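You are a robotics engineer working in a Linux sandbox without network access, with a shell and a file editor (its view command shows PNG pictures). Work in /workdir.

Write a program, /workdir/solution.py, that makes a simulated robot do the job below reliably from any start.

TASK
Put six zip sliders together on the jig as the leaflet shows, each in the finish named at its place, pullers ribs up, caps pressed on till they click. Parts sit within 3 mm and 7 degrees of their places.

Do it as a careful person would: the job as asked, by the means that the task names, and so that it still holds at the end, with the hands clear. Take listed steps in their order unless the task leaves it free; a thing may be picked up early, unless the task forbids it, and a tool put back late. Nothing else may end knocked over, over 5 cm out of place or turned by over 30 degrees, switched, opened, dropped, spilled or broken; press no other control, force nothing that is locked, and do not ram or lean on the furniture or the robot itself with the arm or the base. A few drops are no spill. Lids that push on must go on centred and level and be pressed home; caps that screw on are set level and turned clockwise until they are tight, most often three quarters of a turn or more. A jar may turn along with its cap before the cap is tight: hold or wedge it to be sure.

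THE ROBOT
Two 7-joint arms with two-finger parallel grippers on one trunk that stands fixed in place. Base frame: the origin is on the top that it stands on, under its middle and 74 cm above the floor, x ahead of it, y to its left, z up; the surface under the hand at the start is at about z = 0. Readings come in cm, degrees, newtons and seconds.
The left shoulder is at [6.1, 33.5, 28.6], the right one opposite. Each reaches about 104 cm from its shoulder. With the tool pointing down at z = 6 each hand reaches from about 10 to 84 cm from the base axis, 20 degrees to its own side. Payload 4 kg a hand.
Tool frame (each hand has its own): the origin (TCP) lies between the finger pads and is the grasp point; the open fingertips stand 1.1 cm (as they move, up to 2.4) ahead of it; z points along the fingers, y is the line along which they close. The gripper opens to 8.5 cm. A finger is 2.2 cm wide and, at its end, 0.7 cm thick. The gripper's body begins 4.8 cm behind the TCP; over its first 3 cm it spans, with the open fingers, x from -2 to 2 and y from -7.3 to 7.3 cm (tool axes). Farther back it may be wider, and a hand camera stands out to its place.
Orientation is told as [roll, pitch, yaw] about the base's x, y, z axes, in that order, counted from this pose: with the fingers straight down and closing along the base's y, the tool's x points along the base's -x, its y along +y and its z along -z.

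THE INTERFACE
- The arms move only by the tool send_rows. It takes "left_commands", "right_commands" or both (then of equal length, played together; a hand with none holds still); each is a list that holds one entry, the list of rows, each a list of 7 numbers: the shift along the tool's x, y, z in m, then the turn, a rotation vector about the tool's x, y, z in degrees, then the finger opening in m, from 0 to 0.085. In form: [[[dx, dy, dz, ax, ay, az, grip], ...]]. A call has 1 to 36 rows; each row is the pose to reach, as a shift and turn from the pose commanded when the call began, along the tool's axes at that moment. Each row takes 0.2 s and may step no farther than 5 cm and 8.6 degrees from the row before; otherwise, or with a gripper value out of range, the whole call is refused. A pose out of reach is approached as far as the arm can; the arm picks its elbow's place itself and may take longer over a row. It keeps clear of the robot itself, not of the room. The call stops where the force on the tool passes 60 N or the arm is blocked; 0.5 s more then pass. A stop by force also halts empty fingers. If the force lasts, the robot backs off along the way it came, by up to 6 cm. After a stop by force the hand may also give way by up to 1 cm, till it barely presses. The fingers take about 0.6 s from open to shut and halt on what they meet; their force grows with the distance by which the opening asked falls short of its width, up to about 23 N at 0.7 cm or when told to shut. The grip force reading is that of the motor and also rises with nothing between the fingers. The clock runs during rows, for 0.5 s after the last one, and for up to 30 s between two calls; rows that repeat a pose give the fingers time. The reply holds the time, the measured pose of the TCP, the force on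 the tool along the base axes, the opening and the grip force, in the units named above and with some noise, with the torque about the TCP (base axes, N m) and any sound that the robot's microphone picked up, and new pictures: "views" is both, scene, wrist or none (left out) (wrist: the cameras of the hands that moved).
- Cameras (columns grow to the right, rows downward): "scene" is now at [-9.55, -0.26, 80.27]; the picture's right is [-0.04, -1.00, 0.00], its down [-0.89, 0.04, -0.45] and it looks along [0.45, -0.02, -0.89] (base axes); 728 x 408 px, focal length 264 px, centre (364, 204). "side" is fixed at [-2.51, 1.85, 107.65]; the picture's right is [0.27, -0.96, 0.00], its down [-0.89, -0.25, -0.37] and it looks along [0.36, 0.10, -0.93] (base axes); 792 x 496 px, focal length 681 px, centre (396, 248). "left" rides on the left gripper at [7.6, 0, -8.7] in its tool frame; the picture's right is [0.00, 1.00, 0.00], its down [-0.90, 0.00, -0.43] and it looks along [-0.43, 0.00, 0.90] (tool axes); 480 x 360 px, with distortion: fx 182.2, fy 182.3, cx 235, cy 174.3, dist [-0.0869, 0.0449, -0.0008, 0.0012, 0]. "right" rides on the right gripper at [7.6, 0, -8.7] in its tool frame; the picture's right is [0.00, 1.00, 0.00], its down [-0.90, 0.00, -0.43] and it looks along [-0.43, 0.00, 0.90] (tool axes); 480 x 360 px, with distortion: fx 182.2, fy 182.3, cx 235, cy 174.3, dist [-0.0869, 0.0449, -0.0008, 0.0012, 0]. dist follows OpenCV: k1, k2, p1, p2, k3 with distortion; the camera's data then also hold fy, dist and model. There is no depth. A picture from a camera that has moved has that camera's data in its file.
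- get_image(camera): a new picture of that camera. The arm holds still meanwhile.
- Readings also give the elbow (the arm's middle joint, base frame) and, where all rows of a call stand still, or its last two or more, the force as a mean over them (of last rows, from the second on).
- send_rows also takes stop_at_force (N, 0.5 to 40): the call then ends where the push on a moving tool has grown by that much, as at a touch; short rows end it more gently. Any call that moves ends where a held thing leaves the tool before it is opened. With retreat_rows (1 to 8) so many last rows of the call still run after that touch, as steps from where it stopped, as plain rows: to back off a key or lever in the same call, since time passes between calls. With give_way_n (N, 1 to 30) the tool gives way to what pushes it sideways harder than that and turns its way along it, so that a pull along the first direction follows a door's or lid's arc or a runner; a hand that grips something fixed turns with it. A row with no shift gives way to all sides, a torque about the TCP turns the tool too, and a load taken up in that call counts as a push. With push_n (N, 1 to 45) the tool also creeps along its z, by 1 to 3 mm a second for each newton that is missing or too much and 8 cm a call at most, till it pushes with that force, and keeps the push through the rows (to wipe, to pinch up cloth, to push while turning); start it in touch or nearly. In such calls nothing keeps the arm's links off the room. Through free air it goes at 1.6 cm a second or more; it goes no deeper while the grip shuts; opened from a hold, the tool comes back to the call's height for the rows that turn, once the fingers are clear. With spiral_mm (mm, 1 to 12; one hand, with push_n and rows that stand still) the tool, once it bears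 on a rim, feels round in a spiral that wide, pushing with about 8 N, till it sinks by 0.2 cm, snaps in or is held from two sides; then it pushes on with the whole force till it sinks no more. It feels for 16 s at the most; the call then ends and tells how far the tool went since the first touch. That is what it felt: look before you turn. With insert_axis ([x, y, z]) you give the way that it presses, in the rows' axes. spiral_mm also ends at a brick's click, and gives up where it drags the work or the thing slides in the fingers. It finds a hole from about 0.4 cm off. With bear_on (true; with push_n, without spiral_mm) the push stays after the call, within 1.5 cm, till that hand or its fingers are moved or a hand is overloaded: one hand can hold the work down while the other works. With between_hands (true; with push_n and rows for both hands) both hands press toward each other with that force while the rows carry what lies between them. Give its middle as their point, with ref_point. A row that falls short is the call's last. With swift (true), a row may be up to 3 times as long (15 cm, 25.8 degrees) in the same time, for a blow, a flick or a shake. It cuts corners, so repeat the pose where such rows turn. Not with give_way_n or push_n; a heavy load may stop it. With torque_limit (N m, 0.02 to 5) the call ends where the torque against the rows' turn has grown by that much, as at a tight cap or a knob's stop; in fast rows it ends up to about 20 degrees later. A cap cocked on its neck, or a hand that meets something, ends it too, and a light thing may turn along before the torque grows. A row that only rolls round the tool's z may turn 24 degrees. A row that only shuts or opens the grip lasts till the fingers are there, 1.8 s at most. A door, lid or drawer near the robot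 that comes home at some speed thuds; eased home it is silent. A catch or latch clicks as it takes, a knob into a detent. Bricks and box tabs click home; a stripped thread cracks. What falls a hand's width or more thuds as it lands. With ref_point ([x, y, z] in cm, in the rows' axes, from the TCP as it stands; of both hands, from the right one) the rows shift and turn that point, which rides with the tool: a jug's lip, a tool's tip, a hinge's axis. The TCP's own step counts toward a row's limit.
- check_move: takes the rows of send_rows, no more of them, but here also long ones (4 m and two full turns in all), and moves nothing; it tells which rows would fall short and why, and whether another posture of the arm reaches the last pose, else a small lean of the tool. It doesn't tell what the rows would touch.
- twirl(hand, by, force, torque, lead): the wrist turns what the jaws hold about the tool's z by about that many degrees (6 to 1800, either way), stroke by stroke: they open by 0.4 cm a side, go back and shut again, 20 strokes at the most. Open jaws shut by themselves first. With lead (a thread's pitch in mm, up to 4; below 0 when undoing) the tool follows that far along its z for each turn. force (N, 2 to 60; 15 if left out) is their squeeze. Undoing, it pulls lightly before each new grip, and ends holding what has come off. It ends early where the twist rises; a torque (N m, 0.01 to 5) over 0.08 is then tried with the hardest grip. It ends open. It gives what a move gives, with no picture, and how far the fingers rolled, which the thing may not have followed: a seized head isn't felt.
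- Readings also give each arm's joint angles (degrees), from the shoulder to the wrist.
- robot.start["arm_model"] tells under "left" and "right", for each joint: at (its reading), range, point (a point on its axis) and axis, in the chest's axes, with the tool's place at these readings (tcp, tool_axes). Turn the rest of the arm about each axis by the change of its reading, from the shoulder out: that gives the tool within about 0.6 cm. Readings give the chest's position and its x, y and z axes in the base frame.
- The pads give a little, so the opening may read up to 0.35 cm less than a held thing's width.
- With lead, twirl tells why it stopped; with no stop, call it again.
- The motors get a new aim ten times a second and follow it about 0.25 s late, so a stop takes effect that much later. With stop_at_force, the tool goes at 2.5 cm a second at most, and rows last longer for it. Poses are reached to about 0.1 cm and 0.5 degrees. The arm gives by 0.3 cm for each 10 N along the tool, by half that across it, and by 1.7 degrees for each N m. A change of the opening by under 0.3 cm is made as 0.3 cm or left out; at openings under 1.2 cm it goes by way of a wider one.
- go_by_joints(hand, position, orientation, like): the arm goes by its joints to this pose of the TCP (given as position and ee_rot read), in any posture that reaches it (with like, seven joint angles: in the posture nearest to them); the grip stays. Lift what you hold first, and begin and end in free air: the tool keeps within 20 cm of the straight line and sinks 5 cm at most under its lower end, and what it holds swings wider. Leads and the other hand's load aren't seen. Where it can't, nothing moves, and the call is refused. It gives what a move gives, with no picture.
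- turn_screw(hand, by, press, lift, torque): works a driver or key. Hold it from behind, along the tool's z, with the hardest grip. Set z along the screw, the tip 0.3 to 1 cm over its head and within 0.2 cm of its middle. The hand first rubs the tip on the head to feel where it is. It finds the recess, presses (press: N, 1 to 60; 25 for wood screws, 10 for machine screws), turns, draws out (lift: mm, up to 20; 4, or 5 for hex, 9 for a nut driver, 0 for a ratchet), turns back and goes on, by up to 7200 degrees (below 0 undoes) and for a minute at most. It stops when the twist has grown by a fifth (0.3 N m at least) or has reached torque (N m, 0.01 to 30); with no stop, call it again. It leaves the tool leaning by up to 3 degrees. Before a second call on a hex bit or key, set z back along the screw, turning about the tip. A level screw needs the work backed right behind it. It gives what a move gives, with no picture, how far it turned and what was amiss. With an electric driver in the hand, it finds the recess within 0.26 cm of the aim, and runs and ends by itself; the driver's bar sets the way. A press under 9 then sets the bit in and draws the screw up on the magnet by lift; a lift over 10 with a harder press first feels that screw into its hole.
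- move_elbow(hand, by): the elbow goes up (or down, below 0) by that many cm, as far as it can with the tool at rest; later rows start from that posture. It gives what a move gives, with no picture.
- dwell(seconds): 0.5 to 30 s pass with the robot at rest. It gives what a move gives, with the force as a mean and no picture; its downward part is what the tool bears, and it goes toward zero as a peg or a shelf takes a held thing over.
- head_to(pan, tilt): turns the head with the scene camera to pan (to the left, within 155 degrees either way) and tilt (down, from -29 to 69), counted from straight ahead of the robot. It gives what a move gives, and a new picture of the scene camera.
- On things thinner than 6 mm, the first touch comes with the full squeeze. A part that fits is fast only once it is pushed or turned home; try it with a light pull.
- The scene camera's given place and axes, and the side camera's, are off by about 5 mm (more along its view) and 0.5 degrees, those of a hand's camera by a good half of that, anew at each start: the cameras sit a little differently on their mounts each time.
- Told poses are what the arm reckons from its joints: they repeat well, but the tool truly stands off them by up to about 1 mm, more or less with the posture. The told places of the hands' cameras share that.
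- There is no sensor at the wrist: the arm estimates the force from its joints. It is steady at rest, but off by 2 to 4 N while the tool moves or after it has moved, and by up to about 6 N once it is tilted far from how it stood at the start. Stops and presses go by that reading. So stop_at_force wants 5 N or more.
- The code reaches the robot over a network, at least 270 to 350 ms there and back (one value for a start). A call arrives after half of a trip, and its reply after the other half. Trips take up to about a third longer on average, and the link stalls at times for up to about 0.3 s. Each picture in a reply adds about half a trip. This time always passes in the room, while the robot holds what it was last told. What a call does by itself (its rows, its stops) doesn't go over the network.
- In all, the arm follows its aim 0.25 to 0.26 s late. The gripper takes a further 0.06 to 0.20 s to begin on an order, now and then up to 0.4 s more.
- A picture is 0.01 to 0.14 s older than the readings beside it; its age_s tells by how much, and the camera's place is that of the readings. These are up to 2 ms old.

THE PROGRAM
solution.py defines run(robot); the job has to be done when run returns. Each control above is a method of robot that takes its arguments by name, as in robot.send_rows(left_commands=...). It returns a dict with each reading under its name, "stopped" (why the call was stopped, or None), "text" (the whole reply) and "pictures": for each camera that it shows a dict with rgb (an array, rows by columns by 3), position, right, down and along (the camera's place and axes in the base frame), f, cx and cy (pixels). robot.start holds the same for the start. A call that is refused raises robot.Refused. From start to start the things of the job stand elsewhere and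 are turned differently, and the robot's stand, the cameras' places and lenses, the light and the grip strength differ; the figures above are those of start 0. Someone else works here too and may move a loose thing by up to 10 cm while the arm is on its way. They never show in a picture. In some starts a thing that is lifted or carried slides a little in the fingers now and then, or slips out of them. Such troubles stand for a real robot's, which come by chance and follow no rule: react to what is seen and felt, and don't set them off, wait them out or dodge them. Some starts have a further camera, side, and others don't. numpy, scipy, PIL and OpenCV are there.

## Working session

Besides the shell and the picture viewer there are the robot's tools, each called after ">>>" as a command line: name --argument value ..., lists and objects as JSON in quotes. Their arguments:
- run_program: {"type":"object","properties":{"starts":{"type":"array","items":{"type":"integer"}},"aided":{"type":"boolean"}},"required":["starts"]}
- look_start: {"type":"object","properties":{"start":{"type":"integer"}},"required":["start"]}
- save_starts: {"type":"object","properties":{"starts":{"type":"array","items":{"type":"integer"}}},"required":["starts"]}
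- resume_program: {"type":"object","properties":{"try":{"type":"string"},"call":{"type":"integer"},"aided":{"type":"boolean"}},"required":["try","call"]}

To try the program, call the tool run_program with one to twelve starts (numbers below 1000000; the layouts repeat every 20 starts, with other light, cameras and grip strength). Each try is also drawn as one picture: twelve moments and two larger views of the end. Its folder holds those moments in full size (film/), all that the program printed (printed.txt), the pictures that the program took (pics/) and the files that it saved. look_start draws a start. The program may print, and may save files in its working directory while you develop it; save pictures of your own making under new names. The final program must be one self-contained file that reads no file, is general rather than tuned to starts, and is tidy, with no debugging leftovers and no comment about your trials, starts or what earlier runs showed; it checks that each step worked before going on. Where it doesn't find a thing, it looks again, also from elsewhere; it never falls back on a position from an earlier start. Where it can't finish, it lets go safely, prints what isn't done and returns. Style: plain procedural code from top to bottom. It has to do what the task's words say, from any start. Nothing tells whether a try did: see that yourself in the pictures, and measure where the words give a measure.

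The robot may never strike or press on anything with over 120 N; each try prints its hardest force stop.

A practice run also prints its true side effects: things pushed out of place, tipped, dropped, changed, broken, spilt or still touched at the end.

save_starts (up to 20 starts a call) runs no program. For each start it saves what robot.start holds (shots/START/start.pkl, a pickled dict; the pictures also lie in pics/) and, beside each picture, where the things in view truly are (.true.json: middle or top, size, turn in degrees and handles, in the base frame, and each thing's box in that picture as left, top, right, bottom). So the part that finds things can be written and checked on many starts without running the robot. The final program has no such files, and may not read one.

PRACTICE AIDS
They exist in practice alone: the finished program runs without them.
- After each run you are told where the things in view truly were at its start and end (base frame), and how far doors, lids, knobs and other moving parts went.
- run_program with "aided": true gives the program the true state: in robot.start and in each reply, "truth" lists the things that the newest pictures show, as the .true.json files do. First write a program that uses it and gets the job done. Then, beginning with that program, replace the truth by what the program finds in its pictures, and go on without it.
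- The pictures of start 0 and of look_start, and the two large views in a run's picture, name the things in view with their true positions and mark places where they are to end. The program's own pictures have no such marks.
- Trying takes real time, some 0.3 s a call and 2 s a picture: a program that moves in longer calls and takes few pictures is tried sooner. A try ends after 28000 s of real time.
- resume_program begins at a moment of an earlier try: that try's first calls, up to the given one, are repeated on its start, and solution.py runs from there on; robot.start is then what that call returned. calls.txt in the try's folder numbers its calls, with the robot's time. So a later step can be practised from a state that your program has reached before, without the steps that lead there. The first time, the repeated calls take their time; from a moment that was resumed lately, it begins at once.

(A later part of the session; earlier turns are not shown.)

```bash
            for (grip, _, cost), pose, options in zip(group, poses, np.transpose(costs)):
                if options.min() < 100:
                    ways.append(SimpleNamespace(grip=grip, pose=pose, width=held_width, opening=openings[options.argmin()],
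                                                cost=cost + options.min() + abs(skew) / 5))
    return ways


def seat_of(place, kind):
    """Where a part belongs: by the holder for a body, by the body for the others."""
    if kind == "body" or "body" not in place.parts:
        return place.holder @ frame(SEAT[kind])
    by_body = place.parts["body"].pose @ frame(np.subtract(SEAT[kind], SEAT["body"]))
    if kind == "cap":
        return by_body
    x, y, _ = undo(place.holder, place.parts["body"].pose[:3, 3])
    return place.holder @ frame(np.add(SEAT[kind], (x - SEAT["body"][0], y / 2, 0)))


def in_lane(place, part):
    """Whether a body stands before its holder, or on it, so that it can be slid home."""
    x, y, z = undo(place.holder, part.pose[:3, 3])
    return part.flat and -7.2 < x < -1 and abs(y) < 0.8 and abs(z) < 0.3 and angle_between(part.pose[:3, 0], place.holder[:3, 0]) < 20


def way_to_set_down(job, hand, part, way, place, maps):
    """The best pose in which to let go of a part for a new grip, and its cost."""
    shape = SHAPES[part.kind]
    if part.kind == "puller":
        spots = [(11.9, y, 0) for y in np.arange(-13, 13.1, 2.6)] + [(-5.8, y, 0) for y in (-12, -6, 0, 6, 12)]
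    else:
        spots = [(ENTRY_X, y, 0) for y in np.arange(-14, 14.1, 2.8)]
    spots = apply(job.jig, spots)
    spot_costs = np.minimum(apart(spots.T, place.holder[:3, 3]) - 5.5, 20) / 6
    if part.kind == "body":
        spot_costs += 4 * (spot_costs > 0.05)
    if part.kind == "puller":
        spot_costs = 5.0 * (np.arange(len(spots)) > 10)
    for other in job.parts:
        if other is not part and not other.seated:
            spot_costs += 100 * (apart(spots.T, middle_of(other)) < 4.2)
    upright = np.degrees(np.arctan2(way.grip[2, 0], -way.grip[2, 2]))
    pitches = {float(np.clip(upright + np.clip(-upright, -by, by), -30, 65)) for by in (0, 12, 24, 36)} | {np.clip(upright, -30, 55)}
    turns = np.array([hand_at((0, 0, 0), heading(job.jig[:, 0]) + yaw, pitch) for pitch in pitches for yaw in range(0, 360, 30)])
    poses = np.tile(turns, (len(spots), 1, 1))
    body = undo(way.grip, shape.points[::4])
    poses[:, :3, 3] = np.repeat(spots, len(turns), axis=0) - apply_all(poses, undo(way.grip, shape.middle)[None])[:, 0]
    gaps = headroom(job, GROUND, poses, body)
    lifts = np.maximum(0.04 - gaps, 0.08 - headroom(job, maps[1], poses, finger_points(way.width + 1.0, way.width)))
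    if part.kind == "puller":
        lifts = np.where(lifts + gaps < 0.5, 0.04 - gaps, lifts)
    poses[:, 2, 3] += lifts
    lying = poses @ np.linalg.inv(way.grip)
    tilts = np.degrees(np.arccos(np.clip(lying[:, 2, 2], -1, 1)))
    yaws = wrap(heading(lying[:, :3, 0].T) - heading(job.jig[:, 0]))
    yaws = np.abs(wrap(2 * yaws) / 2 if part.kind == "cap" else yaws)
    costs = (np.repeat(spot_costs, len(turns)) + strain(job, hand, poses) + 6 * (lifts + gaps) + tilts / 10 + 14 * (tilts > TIPPING[part.kind])
             + yaws / 45 + 3 * (yaws > 10) + 100 * (headroom(job, maps[0], poses, body) < -0.1))
    return poses[costs.argmin()], costs.min()


def plan_grip(job, part, place):
    """The best way to take a part: to fit it at its place at once, or else to set it down for a better grip."""
    maps = obstacles(job, part)
    fitting = ways_to_take(job, part, fitting_grips(part.kind), maps)
    can_fit = in_lane(place, part) if part.kind == "body" else part.flat or part.kind == "puller"
    options = []
    for way in fitting + ways_to_take(job, part, carrying_grips(part), maps):
        way.fits = can_fit and any(way is other for other in fitting) and not part.failures % 3 == 2
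        options.append(way)
    if not options:
        return None
    poses = np.array([way.pose for way in options])
    best = None
    for hand in HANDS:
        costs = np.maximum(strain(job, hand, poses), strain(job, hand, poses @ frame((0, 0, -3.5))))
        costs += [way.cost + 1.0 * (hand != part.hand) for way in options]
        for index in np.argsort(costs + [6 * (not way.fits) for way in options])[:250]:
            way, cost = options[index], costs[index]
            if cost > (100 if best is None else best.cost - 6 * (not way.fits)):
                continue
            stop, onward = None, 100
            if way.fits:
                onward = strain(job, hand, (seat_of(place, part.kind) @ way.grip)[None])[0]
            if onward >= 100:
                stop, onward = way_to_set_down(job, hand, part, way, place, maps)
                onward += 6
            if cost + onward < (100 if best is None else best.cost):
                best = SimpleNamespace(**{**vars(way), "hand": hand, "stop": stop, "cost": cost + onward})
    return best
E
cat > src/h_work.py <<'E'


# ---------------------------------------------------------------- taking and setting down

def holds(job, plan):
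    return plan.width - 0.4 < width(job, plan.hand) < plan.width + 0.35


def lower(job, hand, goal, force=10):
    """Brings a hand the last stretch to a pose, with a halt on the way that corrects its aim."""
    return (move(job, hand, [goal @ frame((0, 0, -0.9))], hold=1, stop_at_force=force)
            and move(job, hand, [goal], hold=1, step=0.5, stop_at_force=force))


def let_go(job, hand, opening):
    """Opens the fingers and draws them away."""
    move(job, hand, opening=opening, hold=3, touching=True)
    job.held = None
    move(job, hand, [job.aim[hand] @ frame((0, 0, -2.5))], step=1.0)


def take(job, part, plan):
    """Shuts a hand on a part, after a last look at it; gives False if it doesn't hold it."""
    hand, shape = plan.hand, SHAPES[part.kind]
    view = photograph(job, hand, plan.pose @ frame((0, 0, -3.5)), plan.opening)
    check = fit(shape, part.pose, [view], (0.3, 0.3, 0.02, 0.001, 0.001, 5), cover(job, middle_of(part), part))
    moved = np.abs(apply(check.pose, shape.points) - apply(part.pose, shape.points)).max()
    print("  check", round(moved, 2), np.round(check.shares, 2))  #dev
    if (moved > 0.3 or check.shares[0] < 0.33) and not part.fresh:
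        look_again(job, part, hand)
        return False
    if not lower(job, hand, plan.pose):
        part.failures += 1
        move(job, hand, [plan.pose @ frame((0, 0, -3.5))])
        look_again(job, part, hand)
        return False
    if part.kind == "puller" and apply(plan.grip, box_corners((-1.1, 1.1), [0], [tip_depth(plan.width)]))[:, 2].min() > 0:
        move(job, hand, [shifted(plan.pose, z=-0.45)], step=0.2, touching=True)
    move(job, hand, opening=0.0, hold=4, touching=True)
    x, _, z = undo(plan.pose, tool_pose(job, hand)[:3, 3])
    part.grip = plan.grip @ frame((x, 0, z))
    log_state(job, hand, "shut", part)  #dev
    if holds(job, plan):
        job.held = part
        return True
    part.failures += 1
    let_go(job, hand, plan.opening)
    look_again(job, part, hand)
    return False


def carry(job, part, plan, goal):
    """Carries the held part to a pose of the hand; looks for the part and gives False if it was lost on the way."""
    hand, start = plan.hand, middle_of(part)
    if move(job, hand, [shifted(job.aim[hand], z=1.2)], step=0.6) and holds(job, plan):
        travel(job, hand, goal, hold=1)
    if holds(job, plan):
        return True
    job.held = None
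    place = apply(tool_pose(job, hand) @ np.linalg.inv(part.grip), SHAPES[part.kind].middle)
    lose(job, part, [place] + [place + share * (start - place) for share in (0.5, 1.0) if apart(start, place) > 10])
    return False


def set_down(job, part, plan):
    """Stands the held part where it can be gripped better, and looks at how it lies."""
    hand = plan.hand
    if carry(job, part, plan, shifted(plan.stop, z=2.0)):
        move(job, hand, [plan.stop], hold=1, step=0.5, stop_at_force=8)
        part.pose = tool_pose(job, hand) @ np.linalg.inv(part.grip)
        log_state(job, hand, "set down", part)  #dev
        let_go(job, hand, plan.width + 1.0)
        look_again(job, part, hand if strain(job, hand, hand_at(middle_of(part) + (0, 0, 2), 180)[None])[0] < 100 else None)


# ---------------------------------------------------------------- assembling

def measure_place(job, place, hand, views):
    """Measures a holder and the body on it as this hand sees them."""
    hides = cover(job, place.holder[:3, 3])
    offset = float(np.clip(place.y, HOLDER_YS[-2], HOLDER_YS[1]))
    found = fit(HOLDERS, job.jig @ frame((0, offset, 0)), views, (0.3, 0.3, 0.001, 0.001, 0.001, 0.001), hides)
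    place.holder, place.hand = found.pose @ frame((0, place.y - offset, 0)), hand
    print("  holder", np.round(undo(job.jig, place.holder[:3, 3]) - (0, place.y, 0), 2), np.round(found.shares, 2))  #dev
    if "body" in place.parts:
        found = find_near_seat(job, place, place.parts["body"], views)
        place.parts["body"].pose = found.pose
        return sits_well(place, "body", found)
    return True


def find_near_seat(job, place, part, views):
    """The best fit for a part at or near its seat."""
    shape, seat = SHAPES[part.kind], seat_of(place, part.kind)
    hides = cover(job, seat[:3, 3], part)
    if part.kind == "body":
        starts, slack = [(x, 0, 0) for x in (0, -0.4, -0.8, -1.3, -1.8, -2.3)], (0.3, 0.2, 0.001, 0.001, 0.001, 3)
    else:
        starts, slack = [(0, 0, 0), (0.3, 0, 0.3), (-0.3, 0, 0.3), (0, 0.4, 0.2), (0, -0.4, 0.2)], (0.3, 0.3, 0.2, 2, 3, 5)
    found = max((fit(shape, seat @ frame(start), views, slack, hides) for start in starts), key=lambda found: found.score)
    found.kind, found.score = part.kind, found.score / len(views)
    log_seat(job, place, part, found)  #dev
    return found


def sits_well(place, kind, found):
    seat = seat_of(place, kind)
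    x, y, z = undo(seat, found.pose[:3, 3])
    return (np.mean(found.shares) > 0.36 and max(abs(x), abs(y), abs(z)) < 0.22
            and max(angle_between(found.pose[:3, axis], seat[:3, axis]) for axis in (0, 2)) < (4 if kind != "cap" else 12))


def slide_body(job, part, plan, place):
    """Slides the held body along the plate onto its holder's tongue, up to the stop."""
    hand = plan.hand
    home = seat_of(place, "body") @ part.grip
    home[2, 3] = job.aim[hand][2, 3] - 0.08
    left = undo(place.holder, home[:3, 3])[0] - undo(place.holder, job.aim[hand][:3, 3])[0]
    way = place.holder[:3, 0]
    move(job, hand, [shifted(home, *(-way * left))], hold=1, step=0.4, touching=True)
    x, y, _ = undo(place.holder, home[:3, 3]) - undo(place.holder, tool_pose(job, hand)[:3, 3])
    log_state(job, hand, "lined up %.2f" % y, part)  #dev
    move(job, hand, [shifted(home, *(way * 0.18))], hold=2, step=0.4, touching=True, stop_at_force=16)
    short = (home[:3, 3] - tool_pose(job, hand)[:3, 3]) @ way
    log_state(job, hand, "slid short %.2f" % short, part)  #dev
    back = left - short if short > 0.5 else 0.0
    move(job, hand, [shifted(tool_pose(job, hand), *(-way * back))], hold=1, step=0.4, touching=True)
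    part.pose = tool_pose(job, hand) @ np.linalg.inv(part.grip)
    let_go(job, hand, 3.0)
    return True


def grip_as_seen(job, part, hand, goal):
    """Looks at the held part from a pose, and notes how it sits in the fingers by now."""
    view = photograph(job, hand, goal)
    tool, shape = tool_pose(job, hand), SHAPES[part.kind]
    pose = tool @ np.linalg.inv(part.grip)
    found = fit(shape, pose, [view], (0.3, 0.02, 0.1, 0.001, 6, 0.5), nothing)
    log_hand(job, hand, part, pose, found)  #dev


def lay_puller(job, part, plan, place):
    """Lays the held puller with its crossbar between the body's lugs and its tail in the holder's cradle."""
    hand, seat = plan.hand, seat_of(place, "puller")
    if not carry(job, part, plan, shifted(seat @ part.grip, z=3.0)):
        return False
    grip_as_seen(job, part, hand, shifted(seat @ part.grip, z=2.2))
    goal = shifted(seat @ part.grip, z=0.05)
    move(job, hand, [shifted(goal, z=0.8)], hold=1, step=0.5)
    move(job, hand, [goal], hold=1, step=0.3, touching=True, stop_at_force=8)
    part.pose = tool_pose(job, hand) @ np.linalg.inv(part.grip)
    log_state(job, hand, "laid", part)  #dev
    let_go(job, hand, 2.8)
    return True


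def press(job, hand, goal, depths):
    """Aims ever deeper below a pose till something clicks; gives whether it did."""
    for depth in depths:
        move(job, hand, [shifted(goal, z=-depth)], hold=2, step=0.2, touching=True)
        log_state(job, hand, "press %.2f" % depth, None)  #dev
        if "snap" in job.now["text"]:
            return True
    return False


def press_cap(job, part, plan, place):
    """Presses the held cap onto the body's lugs, then presses it home with the shut fingertips."""
    hand, seat = plan.hand, seat_of(place, "cap")
    if not carry(job, part, plan, shifted(seat @ part.grip, z=3.0)):
        return False
    grip_as_seen(job, part, hand, shifted(seat @ part.grip, z=2.2))
    goal = seat @ part.grip
    move(job, hand, [shifted(goal, z=1.3)], hold=1, step=0.5)
    move(job, hand, [shifted(goal, z=0.7)], hold=1, step=0.3)
    log_state(job, hand, "over %s" % np.round(tool_pose(job, hand)[:3, 3] - goal[:3, 3], 2), part)  #dev
    press(job, hand, goal, (0.1, 0.35))
    part.pose = tool_pose(job, hand) @ np.linalg.inv(part.grip)
    move(job, hand, [shifted(tool_pose(job, hand), z=0.05)], touching=True)
    let_go(job, hand, 2.2)
    top = seat @ hand_at((0, 0, 0.85 + tip_depth(0.0)), 180 if (seat @ part.grip)[:3, 0] @ seat[:3, 0] > 0 else 0)
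    move(job, hand, [shifted(top, z=0.8)], opening=0.0, hold=2)
    press(job, hand, top, (0.7, 0.95, 1.2))
    move(job, hand, [shifted(top, z=2.5)], step=1.0)
    return True


def fit_on(job, part, plan, place):
    """Takes a part, fits it at its place and looks at the outcome; gives whether it sits there."""
    if part.kind == "body":
        measure_place(job, place, plan.hand, part.views)
    elif place.hand != plan.hand:
        measure_place(job, place, *look_at(job, seat_of(place, "body")[:3, 3], plan.hand))
    if not take(job, part, plan) or not {"body": slide_body, "puller": lay_puller, "cap": press_cap}[part.kind](job, part, plan, place):
        return False
    hand, views = look_at(job, place.holder[:3, 3] + (-1, 0, 0), plan.hand)
    found = find_near_seat(job, place, part, views)
    if sits_well(place, part.kind, found):
        part.pose, part.seated, place.parts[part.kind] = found.pose, True, part
        measure_place(job, place, hand, views)
        note_supports(job)
        return True
    part.failures += 1
    if part.kind == "body" and convincing(found):
        part.pose, part.flat, part.views = found.pose, True, views
    else:
        look_again(job, part, hand)
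    return False


def put_on(job, place, kind):
    """Gets a part of the right finish onto its place, in as many steps and tries as it takes."""
    last = None
    for _ in range(16):
        name_finishes(job)
        parts = [part for part in job.parts if part.kind == kind and part.finish == place.finish and not part.seated]
        if not parts:
            take_stock(job, survey(job))
            parts = [part for part in job.parts if part.kind == kind and part.finish == place.finish and not part.seated]
        plans = [(plan_grip(job, part, place), part) for part in parts]
        plans = [(plan, part) for plan, part in plans if plan]
        if not plans:
            return False
        plan, part = min(plans, key=lambda pair: pair[0].cost + 2 * pair[1].failures + apart(middle_of(pair[1]), place.holder[:3, 3]) / 8)
        log_plan(job, part, plan, place)  #dev
        part.fresh = part.views is not getattr(part, "old", part.views)
        part.old = part.views
        if plan.hand != part.hand and plan.stop is None:
            look_again(job, part, plan.hand)
        elif plan.stop is not None:
            if take(job, part, plan):
                set_down(job, part, plan)
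        elif fit_on(job, part, plan, place):
            return True
    return False
E
cat > src/z_run.py <<'E'


# ---------------------------------------------------------------- the job

def begin(robot):
    job = SimpleNamespace(robot=robot, now=robot.start, jig=None, held=None, parts=[], places=[],
                          aim={}, opening={}, shoulder={}, roll_sign={}, mount={}, lens={})
    for hand in HANDS:
        arm = robot.start["arm_model"][hand]
        job.aim[hand], job.opening[hand] = tool_pose(job, hand), 8.5
        job.shoulder[hand] = np.add(arm["point"][1], robot.start["chest position"])
        job.roll_sign[hand] = -np.sign(np.dot(arm["axis"][6], arm["tool_axes"][2]))
    return job


def get_bearings(job):
    """Calibrates the hands' cameras, finds the jig and reads its labels; gives the views taken, or None."""
    for hand in HANDS:
        move(job, hand, [shifted(job.aim[hand], z=3)])
        park(job, hand)
    views = []
    for hand in HANDS:
        shots = []
        for pose in survey_poses(job, hand):
            travel(job, hand, pose, hold=3)
            move(job, hand, views="wrist")
            log_picture(job, hand)  #dev
            shots.append((job.now["pictures"][hand], tool_pose(job, hand)))
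        job.mount[hand] = find_mount([picture for picture, _ in shots[:3]])
        job.lens[hand] = make_view(shots[0][0], np.eye(4), job.mount[hand], 8.5)
        views += [make_view(picture, tool, job.mount[hand], 8.5) for picture, tool in shots]
    job.jig = find_jig(views)
    if job.jig is None:
        views += survey(job)
        job.jig = find_jig(views)
    if job.jig is None:
        return None
    note_supports(job)
    for ys, hand in ((HOLDER_YS[:3], "right"), (HOLDER_YS[3:], "right")):
        close = [photograph(job, hand, job.jig @ hand_at((-9, ys[1] + y, 8), 180)) for y in (2.5, -2.5)]
        job.places += [SimpleNamespace(y=y, holder=job.jig @ frame((0, y, 0)), finish=read_label(job.jig, close, y), parts={}, hand=None)
                       for y in ys]
    return views


def assemble(job):
    views = get_bearings(job)
    if views is None:
        return
    take_stock(job, views)
    log_stock(job)  #dev
    first, others = job.places[0], job.places[1:]
    for place, kind in [(first, kind) for kind in KINDS] + [(place, kind) for kind in KINDS for place in others]:
        if len(place.parts) == KINDS.index(kind):
            put_on(job, place, kind)


def run(robot):
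    job = begin(robot)
    try:
        assemble(job)
    finally:
        log_dump(job)  #dev
    for hand in HANDS:
        park(job, hand)
    if not job.places:
        print("Not done: the jig wasn't found.")
    for number, place in enumerate(job.places, 1):
        for kind in KINDS:
            if kind not in place.parts:
                print(f"Not done: the {place.finish} {kind} at place {number} from the left.")
E
cat > devlog.py <<'E'


import pickle, time
LOG = []
def _r(v, n=2): return np.round(np.asarray(v, float), n).tolist()
def _truth(job, kind, p):
    T = [t for t in job.now.get("truth") or [] if kind in t["name"] and apart(t["centre"], p) < 3]
    if not T: return ""
    t = min(T, key=lambda t: apart(t["centre"], p))
    return "T[%s %s y%d t%d]" % (t["name"][0], _r(np.subtract(t["centre"], p)), wrap(t["yaw"] + 90), t["tilt"])
def _pose(kind, pose): return "%s y%.0f t%.0f" % (_r(apply(pose, SHAPES[kind].middle)), heading(pose[:, 0]), angle_between(pose[:3, 2], (0, 0, 1)))
def log_call(job, hand, aim):
    job.calls = getattr(job, "calls", 0) + 1
    t = job.now["text"]
    if job.now["stopped"] or "out of reach" in t or "leant" in t:
        print("  !! call", job.calls, hand, job.now[hand + "_position"], "aim", _r(aim[:3, 3], 1), str(job.now["stopped"])[:70], [l[:120] for l in t.split("\n") if "out of reach" in l or "leant" in l])
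    elif "heard" in t and "snap" not in t:
        print("  !! call", job.calls, [l[:80] for l in t.split("\n") if "heard" in l])
def log_picture(job, hand):
    LOG.append(dict(tag="c%d" % job.calls, hand=hand, tool=tool_pose(job, hand), width=width(job, hand), cam=job.now["pictures"][hand], truth=job.now.get("truth")))
def log_found(job, tag, spot, f):
    print(" ", tag, "p%d" % (len(LOG) - 1), _r(spot[:2], 1), f and "%s %s %s s%.1f %s %s" % (f.kind, _pose(f.kind, f.pose), "flat" if f.flat else "LEAN", f.score, _r(f.shares), _truth(job, f.kind, apply(f.pose, SHAPES[f.kind].middle))))
def log_state(job, hand, tag, part):
    r = job.now
    print("  " + tag, "c%d" % job.calls, r[hand + "_position"], "F", r[hand + "_contact_force"], "w", width(job, hand), "SNAP" if "snap" in r["text"] else "")
def log_seat(job, place, part, f):
    rel = np.linalg.inv(seat_of(place, part.kind)) @ f.pose
    print("  seat p%d" % (len(LOG) - 1), part.kind, _r(rel[:3, 3]), _r(Rotation.from_matrix(rel[:3, :3]).as_rotvec(degrees=True), 1), "s%.1f" % f.score, _r(f.shares), _truth(job, part.kind, apply(f.pose, SHAPES[f.kind].middle)))
def log_hand(job, hand, part, pose, f):
    rel = np.linalg.inv(pose) @ f.pose
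    LOG[-1]["held"] = (part.kind, pose)
    print("  in hand p%d" % (len(LOG) - 1), _r(rel[:3, 3]), _r(Rotation.from_matrix(rel[:3, :3]).as_rotvec(degrees=True), 1), "s%.1f" % f.score, _r(f.shares), _truth(job, part.kind, apply(pose, SHAPES[part.kind].middle)))
def log_plan(job, part, plan, place):
    print("PLAN t%d c%d" % (job.now["time"], job.calls), [p is place for p in job.places].index(True), part.finish, part.kind, _pose(part.kind, part.pose), plan.hand, "w%.1f o%.1f cost %.1f lean %.0f" % (plan.width, plan.opening, plan.cost, angle_between(plan.pose[:3, 2], (0, 0, -1))),
          "FIT" if plan.stop is None else "stop " + _pose(part.kind, plan.stop @ np.linalg.inv(plan.grip)))
def log_stock(job):
    print("jig", _r(job.jig[:3, 3]), [p.finish[0] for p in job.places], "t", job.now["time"])
    for k in KINDS: print(k, [(p.finish and p.finish[0], *_r(p.colour, 1)) for p in job.parts if p.kind == k])
def log_dump(job):
    print("END t", job.now["time"], "calls", job.calls, "pictures", len(LOG), "cpu %.0f" % time.process_time())
    pickle.dump(LOG + [dict(tag="job", jig=job.jig, mount=job.mount, shoulder=job.shoulder)], open("log.pkl", "wb"))
E
cat > build.py <<'E'
import glob,sys
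s=''.join(open(f).read() for f in sorted(glob.glob('/workdir/src/*.py')))
if 'final' in sys.argv: s=''.join(l for l in s.splitlines(True) if not l.rstrip().endswith('#dev'))
else:
    s+=open('/workdir/devlog.py').read()
    for f in sys.argv[1:]: s+=open(f).read()
open('/workdir/solution.py','w').write(s); compile(s,'solution.py','exec'); print(len(s.splitlines()),'lines')
E
python - <<'E'
s=open('/workdir/dv.py').read()
s=s[:s.index('_G=ground_map()')]+'''exec(open('/workdir/devlog.py').read())
SH={'left':np.array([6.1,33.5,28.6]),'right':np.array([6.1,-33.5,28.6])}
def fake_job(jig):
    job=SimpleNamespace(jig=jig,parts=[],held=None,shoulder=SH,now={'time':0},calls=0)
    job.places=[SimpleNamespace(y=y,holder=jig@frame((0,y,0)),finish=f,parts={},hand=None) for y,f in zip(HOLDER_YS,'gold black silver black silver gold'.split())]
    note_supports(job); return job
'''
open('/workdir/dv.py','w').write(s)
E
cat > t14.py <<'E'
# planner on the true layouts
from dv import *
import json
def layout(s):
    T={}
    for f in glob.glob(f'shots/{s}/**/*.true.json',recursive=True):
        d=json.load(open(f)); d=d if isinstance(d,list) else d.get('things',d.get('truth'))
        for t in d: T[(t['name'],tuple(t['centre']))]=t
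    P=[t['centre'] for t in T.values() if 'puller' in t['name']]
    return frame((P[0][0]-11.7,max(p[1] for p in P)-13.1,1.9)),[t for t in T.values() if 'slider' in t['name']]
for s in eval(sys.argv[1]):
    jig,T=layout(s); job=fake_job(jig)
    for t in T:
        if t['tilt']>3: continue
        kind=t['name'].split()[-1]; ax=turn(z=t['yaw']+90); pose=frame(np.array(t['centre'])-ax@SHAPES[kind].middle,ax)
        pose[2,3]=min((0,.9,1.8),key=lambda z:abs(z-pose[2,3]))
        job.parts.append(SimpleNamespace(kind=kind,pose=pose,flat=True,finish=t['name'].split()[0],seated=False,failures=0,hand='left' if kind!='cap' else 'right'))
    out=[];t0=time.time()
    for p in job.parts:
        for i,pl in enumerate(job.places):
            if pl.finish!=p.finish: continue
            plan=plan_grip(job,p,pl)
            if plan is None: out.append('NONE %s %s'%(p.kind,_pose(p.kind,p.pose)))
            elif plan.cost>{'body':12,'cap':5,'puller':5}[p.kind]: out.append('%s%d:%.0f%s'%(p.kind[0],i,plan.cost,plan.hand[0]))
    print(s,round(time.time()-t0),*out)
E
python build.py && python t14.py "range(20)"
```

```text
1406 lines
0 3 p0:7l p5:7l p1:7l p3:7l p2:7l p4:7l p1:7l p3:7l b2:16l b4:16l p2:7l p4:7l p0:7l p5:7l c2:9r c4:9rTraceback (most recent call last):
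  File "/workdir/t14.py", line 23, in <module>
    if plan is None: out.append('NONE %s %s'%(p.kind,_pose(p.kind,p.pose)))
                                                     ^^^^^
NameError: name '_pose' is not defined. Did you mean: 'pose'?
```

```bash
cd /workdir && sed -i "s/_pose(p.kind,p.pose)/undo(jig,middle_of(p))/; s/'puller':5/'puller':9/" t14.py && python t14.py "range(20)"
```

```text
0 3 b2:16l b4:16l c2:9r c4:9r
1 3 b5:14r NONE cap [-12.8  -33.    -1.48] NONE cap [-12.8  -33.    -1.48] c2:11r c4:11r
2 3 b2:16r b4:16r c1:14r c3:14r
3 2
4 3 c1:14r c3:14r
5 3 b2:24l b4:24l b0:13l
6 3 b1:13l b3:13l NONE cap [-16.4  -30.5   -1.48] NONE cap [-16.4  -30.5   -1.48] c2:15r c4:15r
7 3 b1:14r b3:14r b0:14l b5:14l
8 3 b0:14l b5:13l c1:15r c3:15r
9 3 b1:16l b3:16l b2:12l b4:12l
10 3 b0:12r b5:13l c1:16r c3:16r
11 4 b2:12r b4:12r
12 3 b1:13l b3:13l b2:15r b4:15r b0:12l c2:10r c4:10r
13 3 c1:11r c3:11r c2:10r c4:10r
14 3 b0:14l b5:13l
15 2 c4:6r
16 3 b1:13l b3:13l c1:14r c3:14r
17 3 b1:14l b3:14l c1:17r c3:17r
18 3 b0:13l b1:16l b3:15l
19 3 b0:13l b5:13l c1:13r c3:13r
```

>>> run_program --starts '[42,44]' --aided true

```text
start 42: the program did not end by itself; ended at 1006 s after 362 calls; force stops 0; side effects: none; picture: runs/017_start42/film.png
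truly, at the start (base frame, cm): gold slider body middle [25.2, 18.6, 1.7], turned -144.0 degrees; gold slider puller middle [44.5, 1.2, 1.9], turned -93.0 degrees; black slider body middle [35.2, 22.2, 1.7], turned 145.0 degrees; black slider puller middle [44.5, -19.6, 1.9], turned -92.0 degrees; silver slider body middle [46.0, 25.2, 1.7], turned 35.0 degrees; silver slider puller middle [44.5, 6.6, 1.9], turned -88.0 degrees; black slider body middle [46.2, 18.1, 1.7], turned 68.0 degrees; black slider puller middle [44.5, -3.8, 1.9], turned -89.0 degrees; silver slider body middle [23.2, 27.7, 0.8], turned -100.0 degrees; silver slider puller middle [44.5, -14.1, 1.9], turned -87.0 degrees; gold slider body middle [38.3, 31.9, 0.8], turned 143.0 degrees; gold slider puller middle [44.5, -9.1, 1.9], turned -91.0 degrees; gold slider cap middle [42.0, -29.1, 1.3], turned -83.0 degrees; black slider cap middle [24.1, -39.0, 1.3], turned -153.0 degrees; silver slider cap middle [37.9, -38.4, 1.3], turned -22.0 degrees; black slider cap middle [32.4, -32.2, 1.3], turned 52.0 degrees
truly, at the end (base frame, cm): gold slider body middle [31.0, 7.5, 2.7], turned -90.0 degrees; gold slider puller middle [33.4, 7.5, 3.2], turned -90.0 degrees; black slider body middle [31.0, 1.9, 2.7], turned -90.0 degrees; black slider puller middle [44.5, -19.6, 1.9], turned -92.0 degrees; silver slider body middle [31.0, -3.7, 2.7], turned -90.0 degrees; silver slider puller middle [44.5, 6.6, 1.9], turned -88.0 degrees; black slider body middle [38.1, 6.8, 2.6], turned -24.0 degrees; black slider puller middle [44.5, -3.8, 1.9], turned -89.0 degrees; silver slider body middle [31.0, -14.9, 2.7], turned -90.0 degrees; silver slider puller middle [44.5, -14.1, 1.9], turned -87.0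 degrees; gold slider body middle [31.0, -9.3, 2.7], turned -90.0 degrees; gold slider puller middle [44.5, -9.1, 1.9], turned -91.0 degrees; gold slider cap middle [30.7, 7.5, 3.6], turned 90.0 degrees; black slider cap middle [24.1, -39.0, 1.3], turned -153.0 degrees; silver slider cap middle [37.9, -38.4, 1.3], turned -22.0 degrees; black slider cap middle [32.4, -32.2, 1.3], turned 52.0 degrees
d short 0.05 c243 [32.6, -9.23, 4.5] F [-5.2, -2.2, 4.1] w 1.76 
  seat p129 body [-0.07, 0.03, -0.0] [-0.0, -0.0, 0.3] s8.1 [0.66, 0.58, 0.76] T[g [-0.04, -0.1, 0.0] y0 t0]
  holder [-0.03  0.07 -0.  ] [0.51 0.59 0.59]
  seat p129 body [-0.06, 0.02, -0.0] [-0.0, -0.0, 0.3] s8.1 [0.66, 0.58, 0.76] T[g [-0.04, -0.1, 0.0] y0 t0]
PLAN t624 c249 4 silver body [23.18, 27.66, 0.79] y-9 t0 right w3.4 o5.0 cost 14.5 lean 0 stop [27.24, -14.9, 3.23] y0 t0
  check 0.01 [0.69]
  shut c254 [23.32, 28.6, 2.57] F [0.8, 0.2, -0.9] w 3.39 
  set down c257 [27.25, -14.0, 4.88] F [-0.6, 1.3, -0.5] w 3.39 
  again p133 [27.2, -14.9] body [27.3, -14.93, 2.7] y0 t0 flat s10.0 [0.84, 0.71, 0.68] T[s [-0.0, 0.03, -0.0] y0 t0]
PLAN t657 c262 4 silver body [27.3, -14.93, 2.7] y0 t0 right w1.7 o3.3 cost 0.1 lean 0 FIT
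  holder [-0.03  0.01  0.  ] [0.44 0.54 0.44]
  check 0.03 [0.69]
  shut c266 [28.87, -14.91, 4.46] F [1.8, 1.1, 0.6] w 1.76 
  lined up 0.04 c267 [28.83, -14.92, 4.48] F [1.7, 0.6, 4.4] w 1.76 
  slid short 0.06 c268 [32.62, -14.88, 4.47] F [-3.5, 2.6, 2.7] w 1.76 
  seat p137 body [-0.11, -0.02, -0.0] [-0.0, -0.0, -0.5] s8.2 [0.65, 0.61, 0.69] T[s [0.01, 0.0, 0.0] y0 t0]
  holder [-0.06 -0.01  0.  ] [0.5  0.54 0.54]
  seat p137 body [-0.08, -0.0, -0.0] [-0.0, -0.0, -0.5] s8.2 [0.65, 0.61, 0.69] T[s [0.01, 0.0, 0.0] y0 t0]
PLAN t684 c274 5 gold body [38.3, 31.94, 0.76] y-126 t0 left w1.7 o3.3 cost 7.9 lean 0 stop [27.24, -20.5, 2.74] y0 t0
  check 0.08 [0.07]
  again p141 [38.3, 31.9] None
lost body [[38.3, 31.9, 0.8]]
  examine p147 [49.6, 26.5] None
  examine p150 [38.3, 31.9] None
  examine p150 [41.1, 31.9] None
  examine p150 [40.3, 33.9] None
  examine p150 [38.3, 34.7] None
  examine p150 [36.3, 33.9] None
  examine p150 [35.5, 31.9] None
  examine p150 [36.3, 30.0] None
  examine p150 [38.3, 29.1] None
  examine p150 [40.3, 30.0] None
  examine p161 [38.4, 6.9] None
  examine p164 [42.4, -14.3] None
  examine p167 [38.4, 6.9] None
  examine p170 [49.6, -39.1] None
  examine p173 [49.4, 26.3] None
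  examine p176 [36.6, -22.7] None
  examine p179 [22.0, 26.3] cap [21.42, 25.44, 0.48] y90 t5 LEAN s1.1 [0.26, 0.57, 0.56] 
  examine p182 [36.2, -11.1] None
  examine p185 [36.2, -16.9] None
  examine p188 [24.2, 11.1] None
  examine p191 [25.0, -24.7] None
  examine p194 [36.2, -5.5] cap [35.98, -3.78, 3.67] y89 t48 LEAN s0.9 [0.52, 0.34, 0.42] 
  examine p197 [50.2, 9.3] None
  examine p200 [36.2, 0.3] cap [35.97, 1.85, 3.67] y90 t50 LEAN s1.1 [0.53, 0.33, 0.43]

start 44: the program ran to its end; ended at 1382 s after 528 calls; force stops 0; side effects: none; picture: runs/017_start44/film.png
truly, at the start (base frame, cm): gold slider body middle [47.6, 20.4, 1.7], turned 35.0 degrees; gold slider puller middle [44.5, 1.2, 1.9], turned -93.0 degrees; black slider body middle [25.9, 23.7, 1.7], turned -9.0 degrees; black slider puller middle [44.5, -19.6, 1.9], turned -92.0 degrees; silver slider body middle [46.7, 25.1, 1.7], turned 95.0 degrees; silver slider puller middle [44.5, 6.6, 1.9], turned -88.0 degrees; black slider body middle [41.2, 19.3, 1.7], turned 12.0 degrees; black slider puller middle [44.5, -3.8, 1.9], turned -89.0 degrees; silver slider body middle [28.9, 16.4, 1.7], turned -27.0 degrees; silver slider puller middle [44.5, -14.1, 1.9], turned -87.0 degrees; gold slider body middle [36.8, 32.6, 0.8], turned -67.0 degrees; gold slider puller middle [44.5, -9.1, 1.9], turned -91.0 degrees; gold slider cap middle [45.1, -31.8, 1.3], turned -110.0 degrees; black slider cap middle [23.7, -33.6, 1.3], turned -14.0 degrees; silver slider cap middle [38.4, -35.6, 1.3], turned -145.0 degrees; black slider cap middle [34.5, -29.1, 1.3], turned -79.0 degrees
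truly, at the end (base frame, cm): gold slider body middle [31.1, -20.5, 2.7], turned -90.0 degrees; gold slider puller middle [33.7, 7.6, 3.2], turned -90.0 degrees; black slider body middle [31.1, -9.3, 2.7], turned -89.0 degrees; black slider puller middle [33.7, -9.2, 3.2], turned -92.0 degrees; silver slider body middle [31.1, -14.8, 2.7], turned -90.0 degrees; silver slider puller middle [33.7, -14.9, 3.2], turned -90.0 degrees; black slider body middle [31.0, 1.9, 2.7], turned -90.0 degrees; black slider puller middle [33.7, 2.0, 3.2], turned -91.0 degrees; silver slider body middle [31.0, -3.7, 2.7], turned -91.0 degrees; silver slider puller middle [33.7, -3.6, 3.2], turned -90.0 degrees; gold slider body middle [31.0, 7.5, 2.7], turned -90.0 degrees; gold slider puller middle [33.6, -20.4, 3.2], turned -90.0 degrees; gold slider cap middle [31.7, 5.9, 2.4], turned -93.0 degrees; black slider cap middle [30.8, 7.5, 3.4], turned 90.0 degrees; silver slider cap middle [30.7, -3.7, 3.4], turned 88.0 degrees; black slider cap middle [30.8, 1.9, 3.4], turned -90.0 degrees
30.7, 2.0] None
lost cap [[30.7, 2.0, 3.8]]
  examine p226 [33.0, 0.1] cap [33.62, -0.19, 2.32] y14 t180 LEAN s4.3 [0.54, 0.73, 0.42] 
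PLAN t1224 c468 2 silver cap [38.33, -35.52, 1.3] y124 t0 right w0.9 o2.5 cost 2.2 lean 0 FIT
  holder [-0.09  0.01 -0.  ] [0.31 0.51 0.31]
  seat p229 body [-0.09, -0.05, 0.0] [0.0, -0.0, 0.1] s5.4 [0.65, 0.58, 0.53] T[s [0.15, -0.02, -0.0] y0 t0]
  check 0.06 [0.5]
  shut c476 [38.34, -35.58, 3.51] F [-0.2, -0.4, -0.7] w 0.92 
  in hand p231 [-0.08, 0.0, -0.0] [-0.0, -3.1, 0.0] s0.8 [0.62] T[s [-0.09, 0.04, 0.04] y-180 t0]
  over [ 0.   -0.02  0.71] c481 [30.66, -3.6, 6.34] F [0.5, 1.0, -2.0] w 0.92 
  press 0.10 c482 [30.68, -3.6, 6.13] F [-2.8, -3.0, 13.8] w 0.92 
  press 0.35 c483 [30.67, -3.59, 6.09] F [-3.6, -3.7, 17.5] w 0.92 
  press 0.70 c488 [30.73, -3.55, 6.19] F [-0.6, -2.3, 16.1] w 0.0 SNAP
  seat p234 cap [0.02, 0.01, -0.04] [-1.3, -0.8, -2.3] s2.0 [0.54, 0.46, 0.53] T[s [-0.02, -0.14, 0.02] y178 t0]
  holder [-0.01  0.03  0.  ] [0.29 0.38 0.41]
  seat p234 body [-0.16, -0.07, 0.0] [0.0, -0.0, -1.0] s4.0 [0.5, 0.68, 0.77] T[s [0.05, -0.12, -0.0] y-1 t0]
PLAN t1290 c492 4 silver cap [20.78, -22.84, 0.92] y153 t42 left w2.1 o3.7 cost 18.6 lean 18 stop [27.26, -17.55, 2.36] y-180 t0
  check 0.1 [0.59]
  shut c498 [20.08, -22.51, 3.04] F [-1.2, -0.8, -0.7] w 2.21 
  set down c501 [27.25, -17.39, 4.72] F [-0.2, -0.6, -0.9] w 2.21 
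  again p238 [27.2, -17.5] cap [27.34, -17.37, 2.3] y3 t0 flat s3.0 [0.42, 0.57, 0.5] 
PLAN t1330 c506 4 silver cap [27.34, -17.37, 2.3] y3 t0 left w0.9 o2.5 cost 0.6 lean 0 FIT
  check 0.05 [0.63]
  shut c510 [27.33, -17.33, 4.46] F [-0.6, -0.3, -0.6] w 0.92 
  in hand p240 [0.05, 0.0, 0.02] [0.0, -3.0, 0.0] s1.0 [0.88] 
  over [-0.   -0.08  0.68] c515 [30.8, -14.95, 6.26] F [-0.3, -0.4, -1.2] w 0.92 
  press 0.10 c516 [30.81, -14.86, 5.68] F [-2.3, 0.8, 3.4] w 0.92 
  press 0.35 c517 [30.81, -14.86, 5.67] F [-3.1, 2.8, 7.7] w 0.92 
  press 0.70 c522 [30.83, -15.02, 6.31] F [-3.7, 2.4, 13.6] w 0.0 
  press 0.95 c523 [30.82, -14.98, 6.21] F [-4.9, 2.4, 16.3] w 0.0 SNAP
  seat p243 cap [-0.03, -0.02, -0.13] [0.0, 0.7, -1.4] s1.7 [0.34, 0.57, 0.63] 
  holder [-0.02 -0.06 -0.  ] [0.44 0.41 0.5 ]
  seat p243 body [-0.06, -0.02, -0.0] [0.0, -0.0, 0.8] s4.1 [0.55, 0.6, 0.8] T[s [0.03, 0.02, -0.0] y0 t0]
END t 1376.7 calls 527 pictures 244 cpu 157
Not done: the black cap at place 2 from the left.
Not done: the black cap at place 4 from the left.
Not done: the gold cap at place 6 from the left.
```

```bash
cd /workdir && ls runs/017_start42 && tail -c 900 runs/017_start42/calls.txt; grep -v "^  seat\|^  holder\|^  check\|lined up\|set down\|^  shut" runs/017_start42/printed.txt | cut -c1-170 | head -95
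```

```text
calls.txt
film
film.png
pics
printed.txt
solution.py
848.5 s send_rows
323 850.7 s send_rows
324 857.4 s send_rows
325 859.6 s send_rows
326 861.6 s send_rows
327 867.8 s send_rows
328 870.0 s send_rows
329 872.0 s send_rows
330 878.9 s send_rows
331 884.2 s send_rows
332 885.6 s send_rows
333 888.1 s send_rows
334 890.3 s send_rows
335 898.9 s send_rows
336 899.9 s send_rows
337 903.4 s send_rows
338 905.9 s send_rows
339 907.9 s send_rows
340 914.1 s send_rows
341 917.8 s send_rows
342 920.0 s send_rows
343 922.0 s send_rows
344 929.0 s send_rows
345 931.2 s send_rows
346 933.3 s send_rows
347 938.3 s send_rows
348 940.5 s send_rows
349 942.6 s send_rows
350 960.7 s send_rows
351 964.2 s send_rows
352 969.6 s send_rows
353 972.9 s send_rows
354 977.1 s send_rows
355 979.3 s send_rows
356 983.0 s send_rows
357 987.1 s send_rows
358 990.2 s send_rows
359 994.5 s send_rows
360 998.5 s send_rows
361 1002.9 s send_rows
362 1005.1 s send_rows
14.0 {'gold': 0.8, 'silver': 0.05, 'black': -0.06}
8.399999999999999 {'gold': -0.18, 'silver': 0.17, 'black': 0.57}
2.8 {'gold': 0.05, 'silver': 0.55, 'black': 0.11}
-2.8 {'gold': -0.18, 'silver': 0.15, 'black': 0.48}
-8.399999999999999 {'gold': 0.0, 'silver': 0.53, 'black': 0.12}
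-14.0 {'gold': 0.8, 'silver': 0.09, 'black': -0.05}
  examine p14 [39.0, 32.5] body [38.3, 31.94, 0.76] y-126 t0 flat s7.8 [0.62, 0.68, 0.56] T[g [0.0, -0.04, 0.04] y-127 t0]
  examine p17 [24.8, 27.3] body [23.18, 27.66, 0.79] y-9 t0 flat s9.2 [0.84, 0.7, 0.62] T[s [0.02, 0.04, 0.01] y-10 t0]
  examine p20 [45.8, 26.7] body [45.98, 25.26, 1.66] y125 t0 flat s9.7 [0.8, 0.65, 0.58] T[s [0.02, -0.06, 0.04] y125 t0]
  examine p23 [35.8, 23.1] body [35.24, 22.26, 1.69] y-125 t0 flat s6.2 [0.64, 0.68, 0.63] T[b [-0.04, -0.06, 0.01] y-125 t0]
  examine p26 [24.8, 19.1] body [25.23, 18.66, 1.67] y-54 t0 flat s8.5 [0.59, 0.7, 0.66] T[g [-0.03, -0.06, 0.03] y-54 t0]
  examine p29 [45.6, 18.5] body [46.21, 18.18, 1.68] y159 t0 flat s6.0 [0.72, 0.59, 0.61] T[b [-0.01, -0.08, 0.02] y158 t0]
  examine p32 [42.4, 6.5] puller [44.53, 6.67, 1.89] y2 t0 flat s13.4 [0.81, 0.71, 0.77] T[s [-0.03, -0.07, 0.01] y2 t0]
  examine p35 [42.8, 1.1] puller [44.54, 1.21, 1.9] y-3 t0 flat s11.4 [0.74, 0.64, 0.64] T[g [-0.04, -0.01, -0.0] y-3 t0]
  examine p38 [46.6, -3.9] puller [44.6, -3.78, 1.91] y1 t0 flat s4.5 [0.51, 0.46, 0.48] T[b [-0.1, -0.02, -0.01] y1 t0]
  examine p41 [42.8, -9.3] puller [44.56, -9.07, 1.92] y-1 t0 flat s10.7 [0.71, 0.63, 0.6] T[g [-0.06, -0.03, -0.02] y-1 t0]
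  examine p44 [42.4, -14.3] puller [44.55, -14.09, 1.91] y3 t0 flat s12.8 [0.79, 0.68, 0.71] T[s [-0.05, -0.01, -0.01] y3 t0]
  examine p47 [42.8, -19.5] puller [44.55, -19.54, 1.92] y-2 t0 flat s4.2 [0.42, 0.41, 0.5] T[b [-0.05, -0.06, -0.02] y-2 t0]
  examine p50 [42.4, -28.9] cap [41.97, -29.06, 1.31] y-174 t0 flat s2.6 [0.53, 0.48, 0.53] T[g [0.03, -0.04, -0.01] y7 t0]
  examine p53 [27.6, -29.1] cap [27.0, -29.08, 1.3] y-7 t0 flat s2.3 [0.52, 0.48, 0.39] 
  examine p56 [32.8, -32.5] cap [32.39, -32.19, 1.3] y142 t0 flat s2.4 [0.57, 0.65, 0.65] T[b [0.01, -0.01, 0.0] y142 t0]
  examine p59 [43.8, -37.9] cap [43.59, -38.03, 1.31] y159 t0 flat s2.2 [0.49, 0.43, 0.51] 
  examine p62 [23.8, -38.9] cap [24.09, -38.98, 1.3] y117 t0 flat s2.9 [0.61, 0.56, 0.59] T[b [0.01, -0.02, 0.0] y-63 t0]
  examine p65 [37.8, -39.1] cap [37.89, -38.38, 1.31] y68 t0 flat s3.1 [0.47, 0.63, 0.43] T[s [0.01, -0.02, -0.01] y68 t0]
jig [32.84, -6.49, 1.9] ['g', 'b', 's', 'b', 's', 'g'] t 239.1
body [('g', -0.2, 1.4), ('s', 0.4, 0.0), ('s', 0.3, 0.0), ('b', -1.3, 0.0), ('g', -0.5, 1.7), ('b', -1.3, 0.0)]
puller [('s', 0.3, 0.0), ('g', -0.3, 1.6), ('b', -0.9, 0.0), ('g', -0.2, 1.6), ('s', 0.4, 0.0), ('b', -1.0, 0.0)]
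cap [('g', -0.3, 1.5), ('s', 0.4, 0.0), ('b', -1.0, 0.0), ('g', -0.4, 1.5), ('b', -1.0, 0.0), ('s', 0.2, 0.0)]
PLAN t239 c85 0 gold body [25.23, 18.66, 1.67] y-54 t0 left w1.7 o3.3 cost 7.4 lean 0 stop [27.23, 7.5, 2.74] y0 t0
  again p69 [27.2, 7.5] body [27.28, 7.52, 2.7] y1 t0 flat s7.1 [0.6, 0.58, 0.53] T[g [0.02, -0.02, 0.0] y1 t0]
PLAN t272 c98 0 gold body [27.28, 7.52, 2.7] y1 t0 left w1.7 o3.3 cost 0.2 lean 0 FIT
  slid short 0.04 c104 [32.57, 7.56, 4.51] F [-5.8, 0.1, 6.0] w 1.76 
PLAN t298 c110 0 gold puller [44.54, 1.21, 1.9] y-3 t0 left w1.7 o3.3 cost 9.9 lean 15 FIT
  in hand p75 [-0.13, 0.01, -0.04] [-0.0, -0.5, 0.0] s5.3 [0.71] T[g [-0.08, 0.04, 0.05] y0 t0]
  laid c119 [33.37, 7.56, 5.52] F [-0.2, 0.0, 0.6] w 1.66 
PLAN t325 c124 0 gold cap [41.97, -29.06, 1.31] y-174 t0 right w0.9 o2.5 cost 1.8 lean 0 FIT
  in hand p83 [-0.05, 0.0, -0.0] [0.0, 5.5, 0.0] s0.6 [0.46] T[g [0.01, 0.01, -0.05] y-180 t0]
  over [ 0.02 -0.    0.73] c138 [30.73, 7.55, 6.31] F [2.2, 2.7, 0.1] w 0.93 
  press 0.10 c139 [30.65, 7.59, 5.71] F [1.9, 1.8, 4.8] w 0.93 
  press 0.35 c140 [30.65, 7.59, 5.7] F [1.2, -0.4, 11.3] w 0.93 
  press 0.70 c145 [30.74, 7.56, 6.36] F [0.1, -0.8, 14.2] w 0.0 
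  press 0.95 c146 [30.75, 7.57, 6.35] F [-0.3, -1.9, 18.3] w 0.0 
  press 1.20 c147 [30.76, 7.58, 6.34] F [-0.9, -3.5, 24.5] w 0.0 
PLAN t386 c151 1 black body [35.24, 22.26, 1.69] y-125 t0 left w1.7 o3.3 cost 7.5 lean 0 stop [27.23, 1.9, 2.74] y0 t0
  again p90 [27.2, 1.9] body [27.25, 1.95, 2.7] y0 t0 flat s5.3 [0.57, 0.54, 0.42] T[b [0.05, -0.05, 0.0] y0 t0]
PLAN t421 c165 1 black body [27.25, 1.95, 2.7] y0 t0 left w1.7 o3.3 cost 0.3 lean 0 FIT
  slid short 0.07 c171 [32.58, 1.9, 4.53] F [-3.9, 1.0, 4.7] w 1.76 
PLAN t448 c177 2 silver body [45.98, 25.26, 1.66] y125 t0 left w1.7 o3.3 cost 8.1 lean 0 stop [27.23, -3.7, 2.74] y0 t0
  again p98 [27.2, -3.6] body [27.15, -3.57, 2.69] y-1 t0 flat s8.9 [0.71, 0.76, 0.7] T[s [-0.05, -0.03, 0.01] y-1 t0]
PLAN t477 c189 2 silver body [27.15, -3.57, 2.69] y-1 t0 left w1.7 o3.3 cost 0.4 lean 0 FIT
  slid short 0.03 c195 [32.6, -3.63, 4.5] F [-2.9, -0.8, 4.6] w 1.76 
PLAN t504 c201 3 black body [46.21, 18.18, 1.68] y159 t0 left w1.7 o3.3 cost 7.9 lean 0 stop [27.24, -9.3, 2.74] y0 t0
  !! call 207 left [37.86, 6.61, 7.76] aim [29.5, -8.0, 7.8] stopped in row 11 (left hand): the held thing left the tool; the comma []
lost body [[37.9, 5.1, 6.0], [42.0, 11.6, 3.8], [46.2, 18.2, 1.7]]
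  examine p109 [37.8, 6.7] None
  examine p115 [37.2, 7.9] None
  examine p121 [43.8, 30.3] body [43.95, 31.55, 0.78] y-111 t0 flat s9.0 [0.75, 0.69, 0.58] T[g [0.05, -0.05, 0.02] y-111 t0]
PLAN t568 c225 3 black body [43.95, 31.55, 0.78] y-111 t0 left w1.7 o3.3 cost 7.7 lean 0 stop [27.24, -9.3, 2.74] y0 t0
  again p125 [27.3, -9.4] body [27.26, -9.34, 2.69] y-0 t0 flat s7.5 [0.59, 0.59, 0.53] T[g [-0.06, -0.06, 0.01] y0 t0]
PLAN t599 c237 3 black body [27.26, -9.34, 2.69] y-0 t0 left w1.7 o3.3 cost 0.4 lean 0 FIT
  slid short 0.05 c243 [32.6, -9.23, 4.5] F [-5.2, -2.2, 4.1] w 1.76 
PLAN t624 c249 4 silver body [23.18, 27.66, 0.79] y-9 t0 right w3.4 o5.0 cost 14.5 lean 0 stop [27.24, -14.9, 3.23] y0 t0
  again p133 [27.2, -14.9] body [27.3, -14.93, 2.7] y0 t0 flat s10.0 [0.84, 0.71, 0.68] T[s [-0.0, 0.03, -0.0] y0 t0]
PLAN t657 c262 4 silver body [27.3, -14.93, 2.7] y0 t0 right w1.7 o3.3 cost 0.1 lean 0 FIT
  slid short 0.06 c268 [32.62, -14.88, 4.47] F [-3.5, 2.6, 2.7] w 1.76 
PLAN t684 c274 5 gold body [38.3, 31.94, 0.76] y-126 t0 left w1.7 o3.3 cost 7.9 lean 0 stop [27.24, -20.5, 2.74] y0 t0
  again p141 [38.3, 31.9] None
lost body [[38.3, 31.9, 0.8]]
  examine p147 [49.6, 26.5] None
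  examine p150 [38.3, 31.9] None
  examine p150 [41.1, 31.9] None
  examine p150 [40.3, 33.9] None
  examine p150 [38.3, 34.7] None
  examine p150 [36.3, 33.9] None
  examine p150 [35.5, 31.9] None
  examine p150 [36.3, 30.0] None
  examine p150 [38.3, 29.1] None
  examine p150 [40.3, 30.0] None
  examine p161 [38.4, 6.9] None
  examine p164 [42.4, -14.3] None
  examine p167 [38.4, 6.9] None
  examine p170 [49.6, -39.1] None
  examine p173 [49.4, 26.3] None
  examine p176 [36.6, -22.7] None
  examine p179 [22.0, 26.3] cap [21.42, 25.44, 0.48] y90 t5 LEAN s1.1 [0.26, 0.57, 0.56] 
  examine p182 [36.2, -11.1] None
  examine p185 [36.2, -16.9] None
  examine p188 [24.2, 11.1] None
  examine p191 [25.0, -24.7] None
  examine p194 [36.2, -5.5] cap [35.98, -3.78, 3.67] y89 t48 LEAN s0.9 [0.52, 0.34, 0.42] 
  examine p197 [50.2, 9.3] None
  examine p200 [36.2, 0.3] cap [35.97, 1.85, 3.67] y90 t50 LEAN s1.1 [0.53, 0.33, 0.43] 
```

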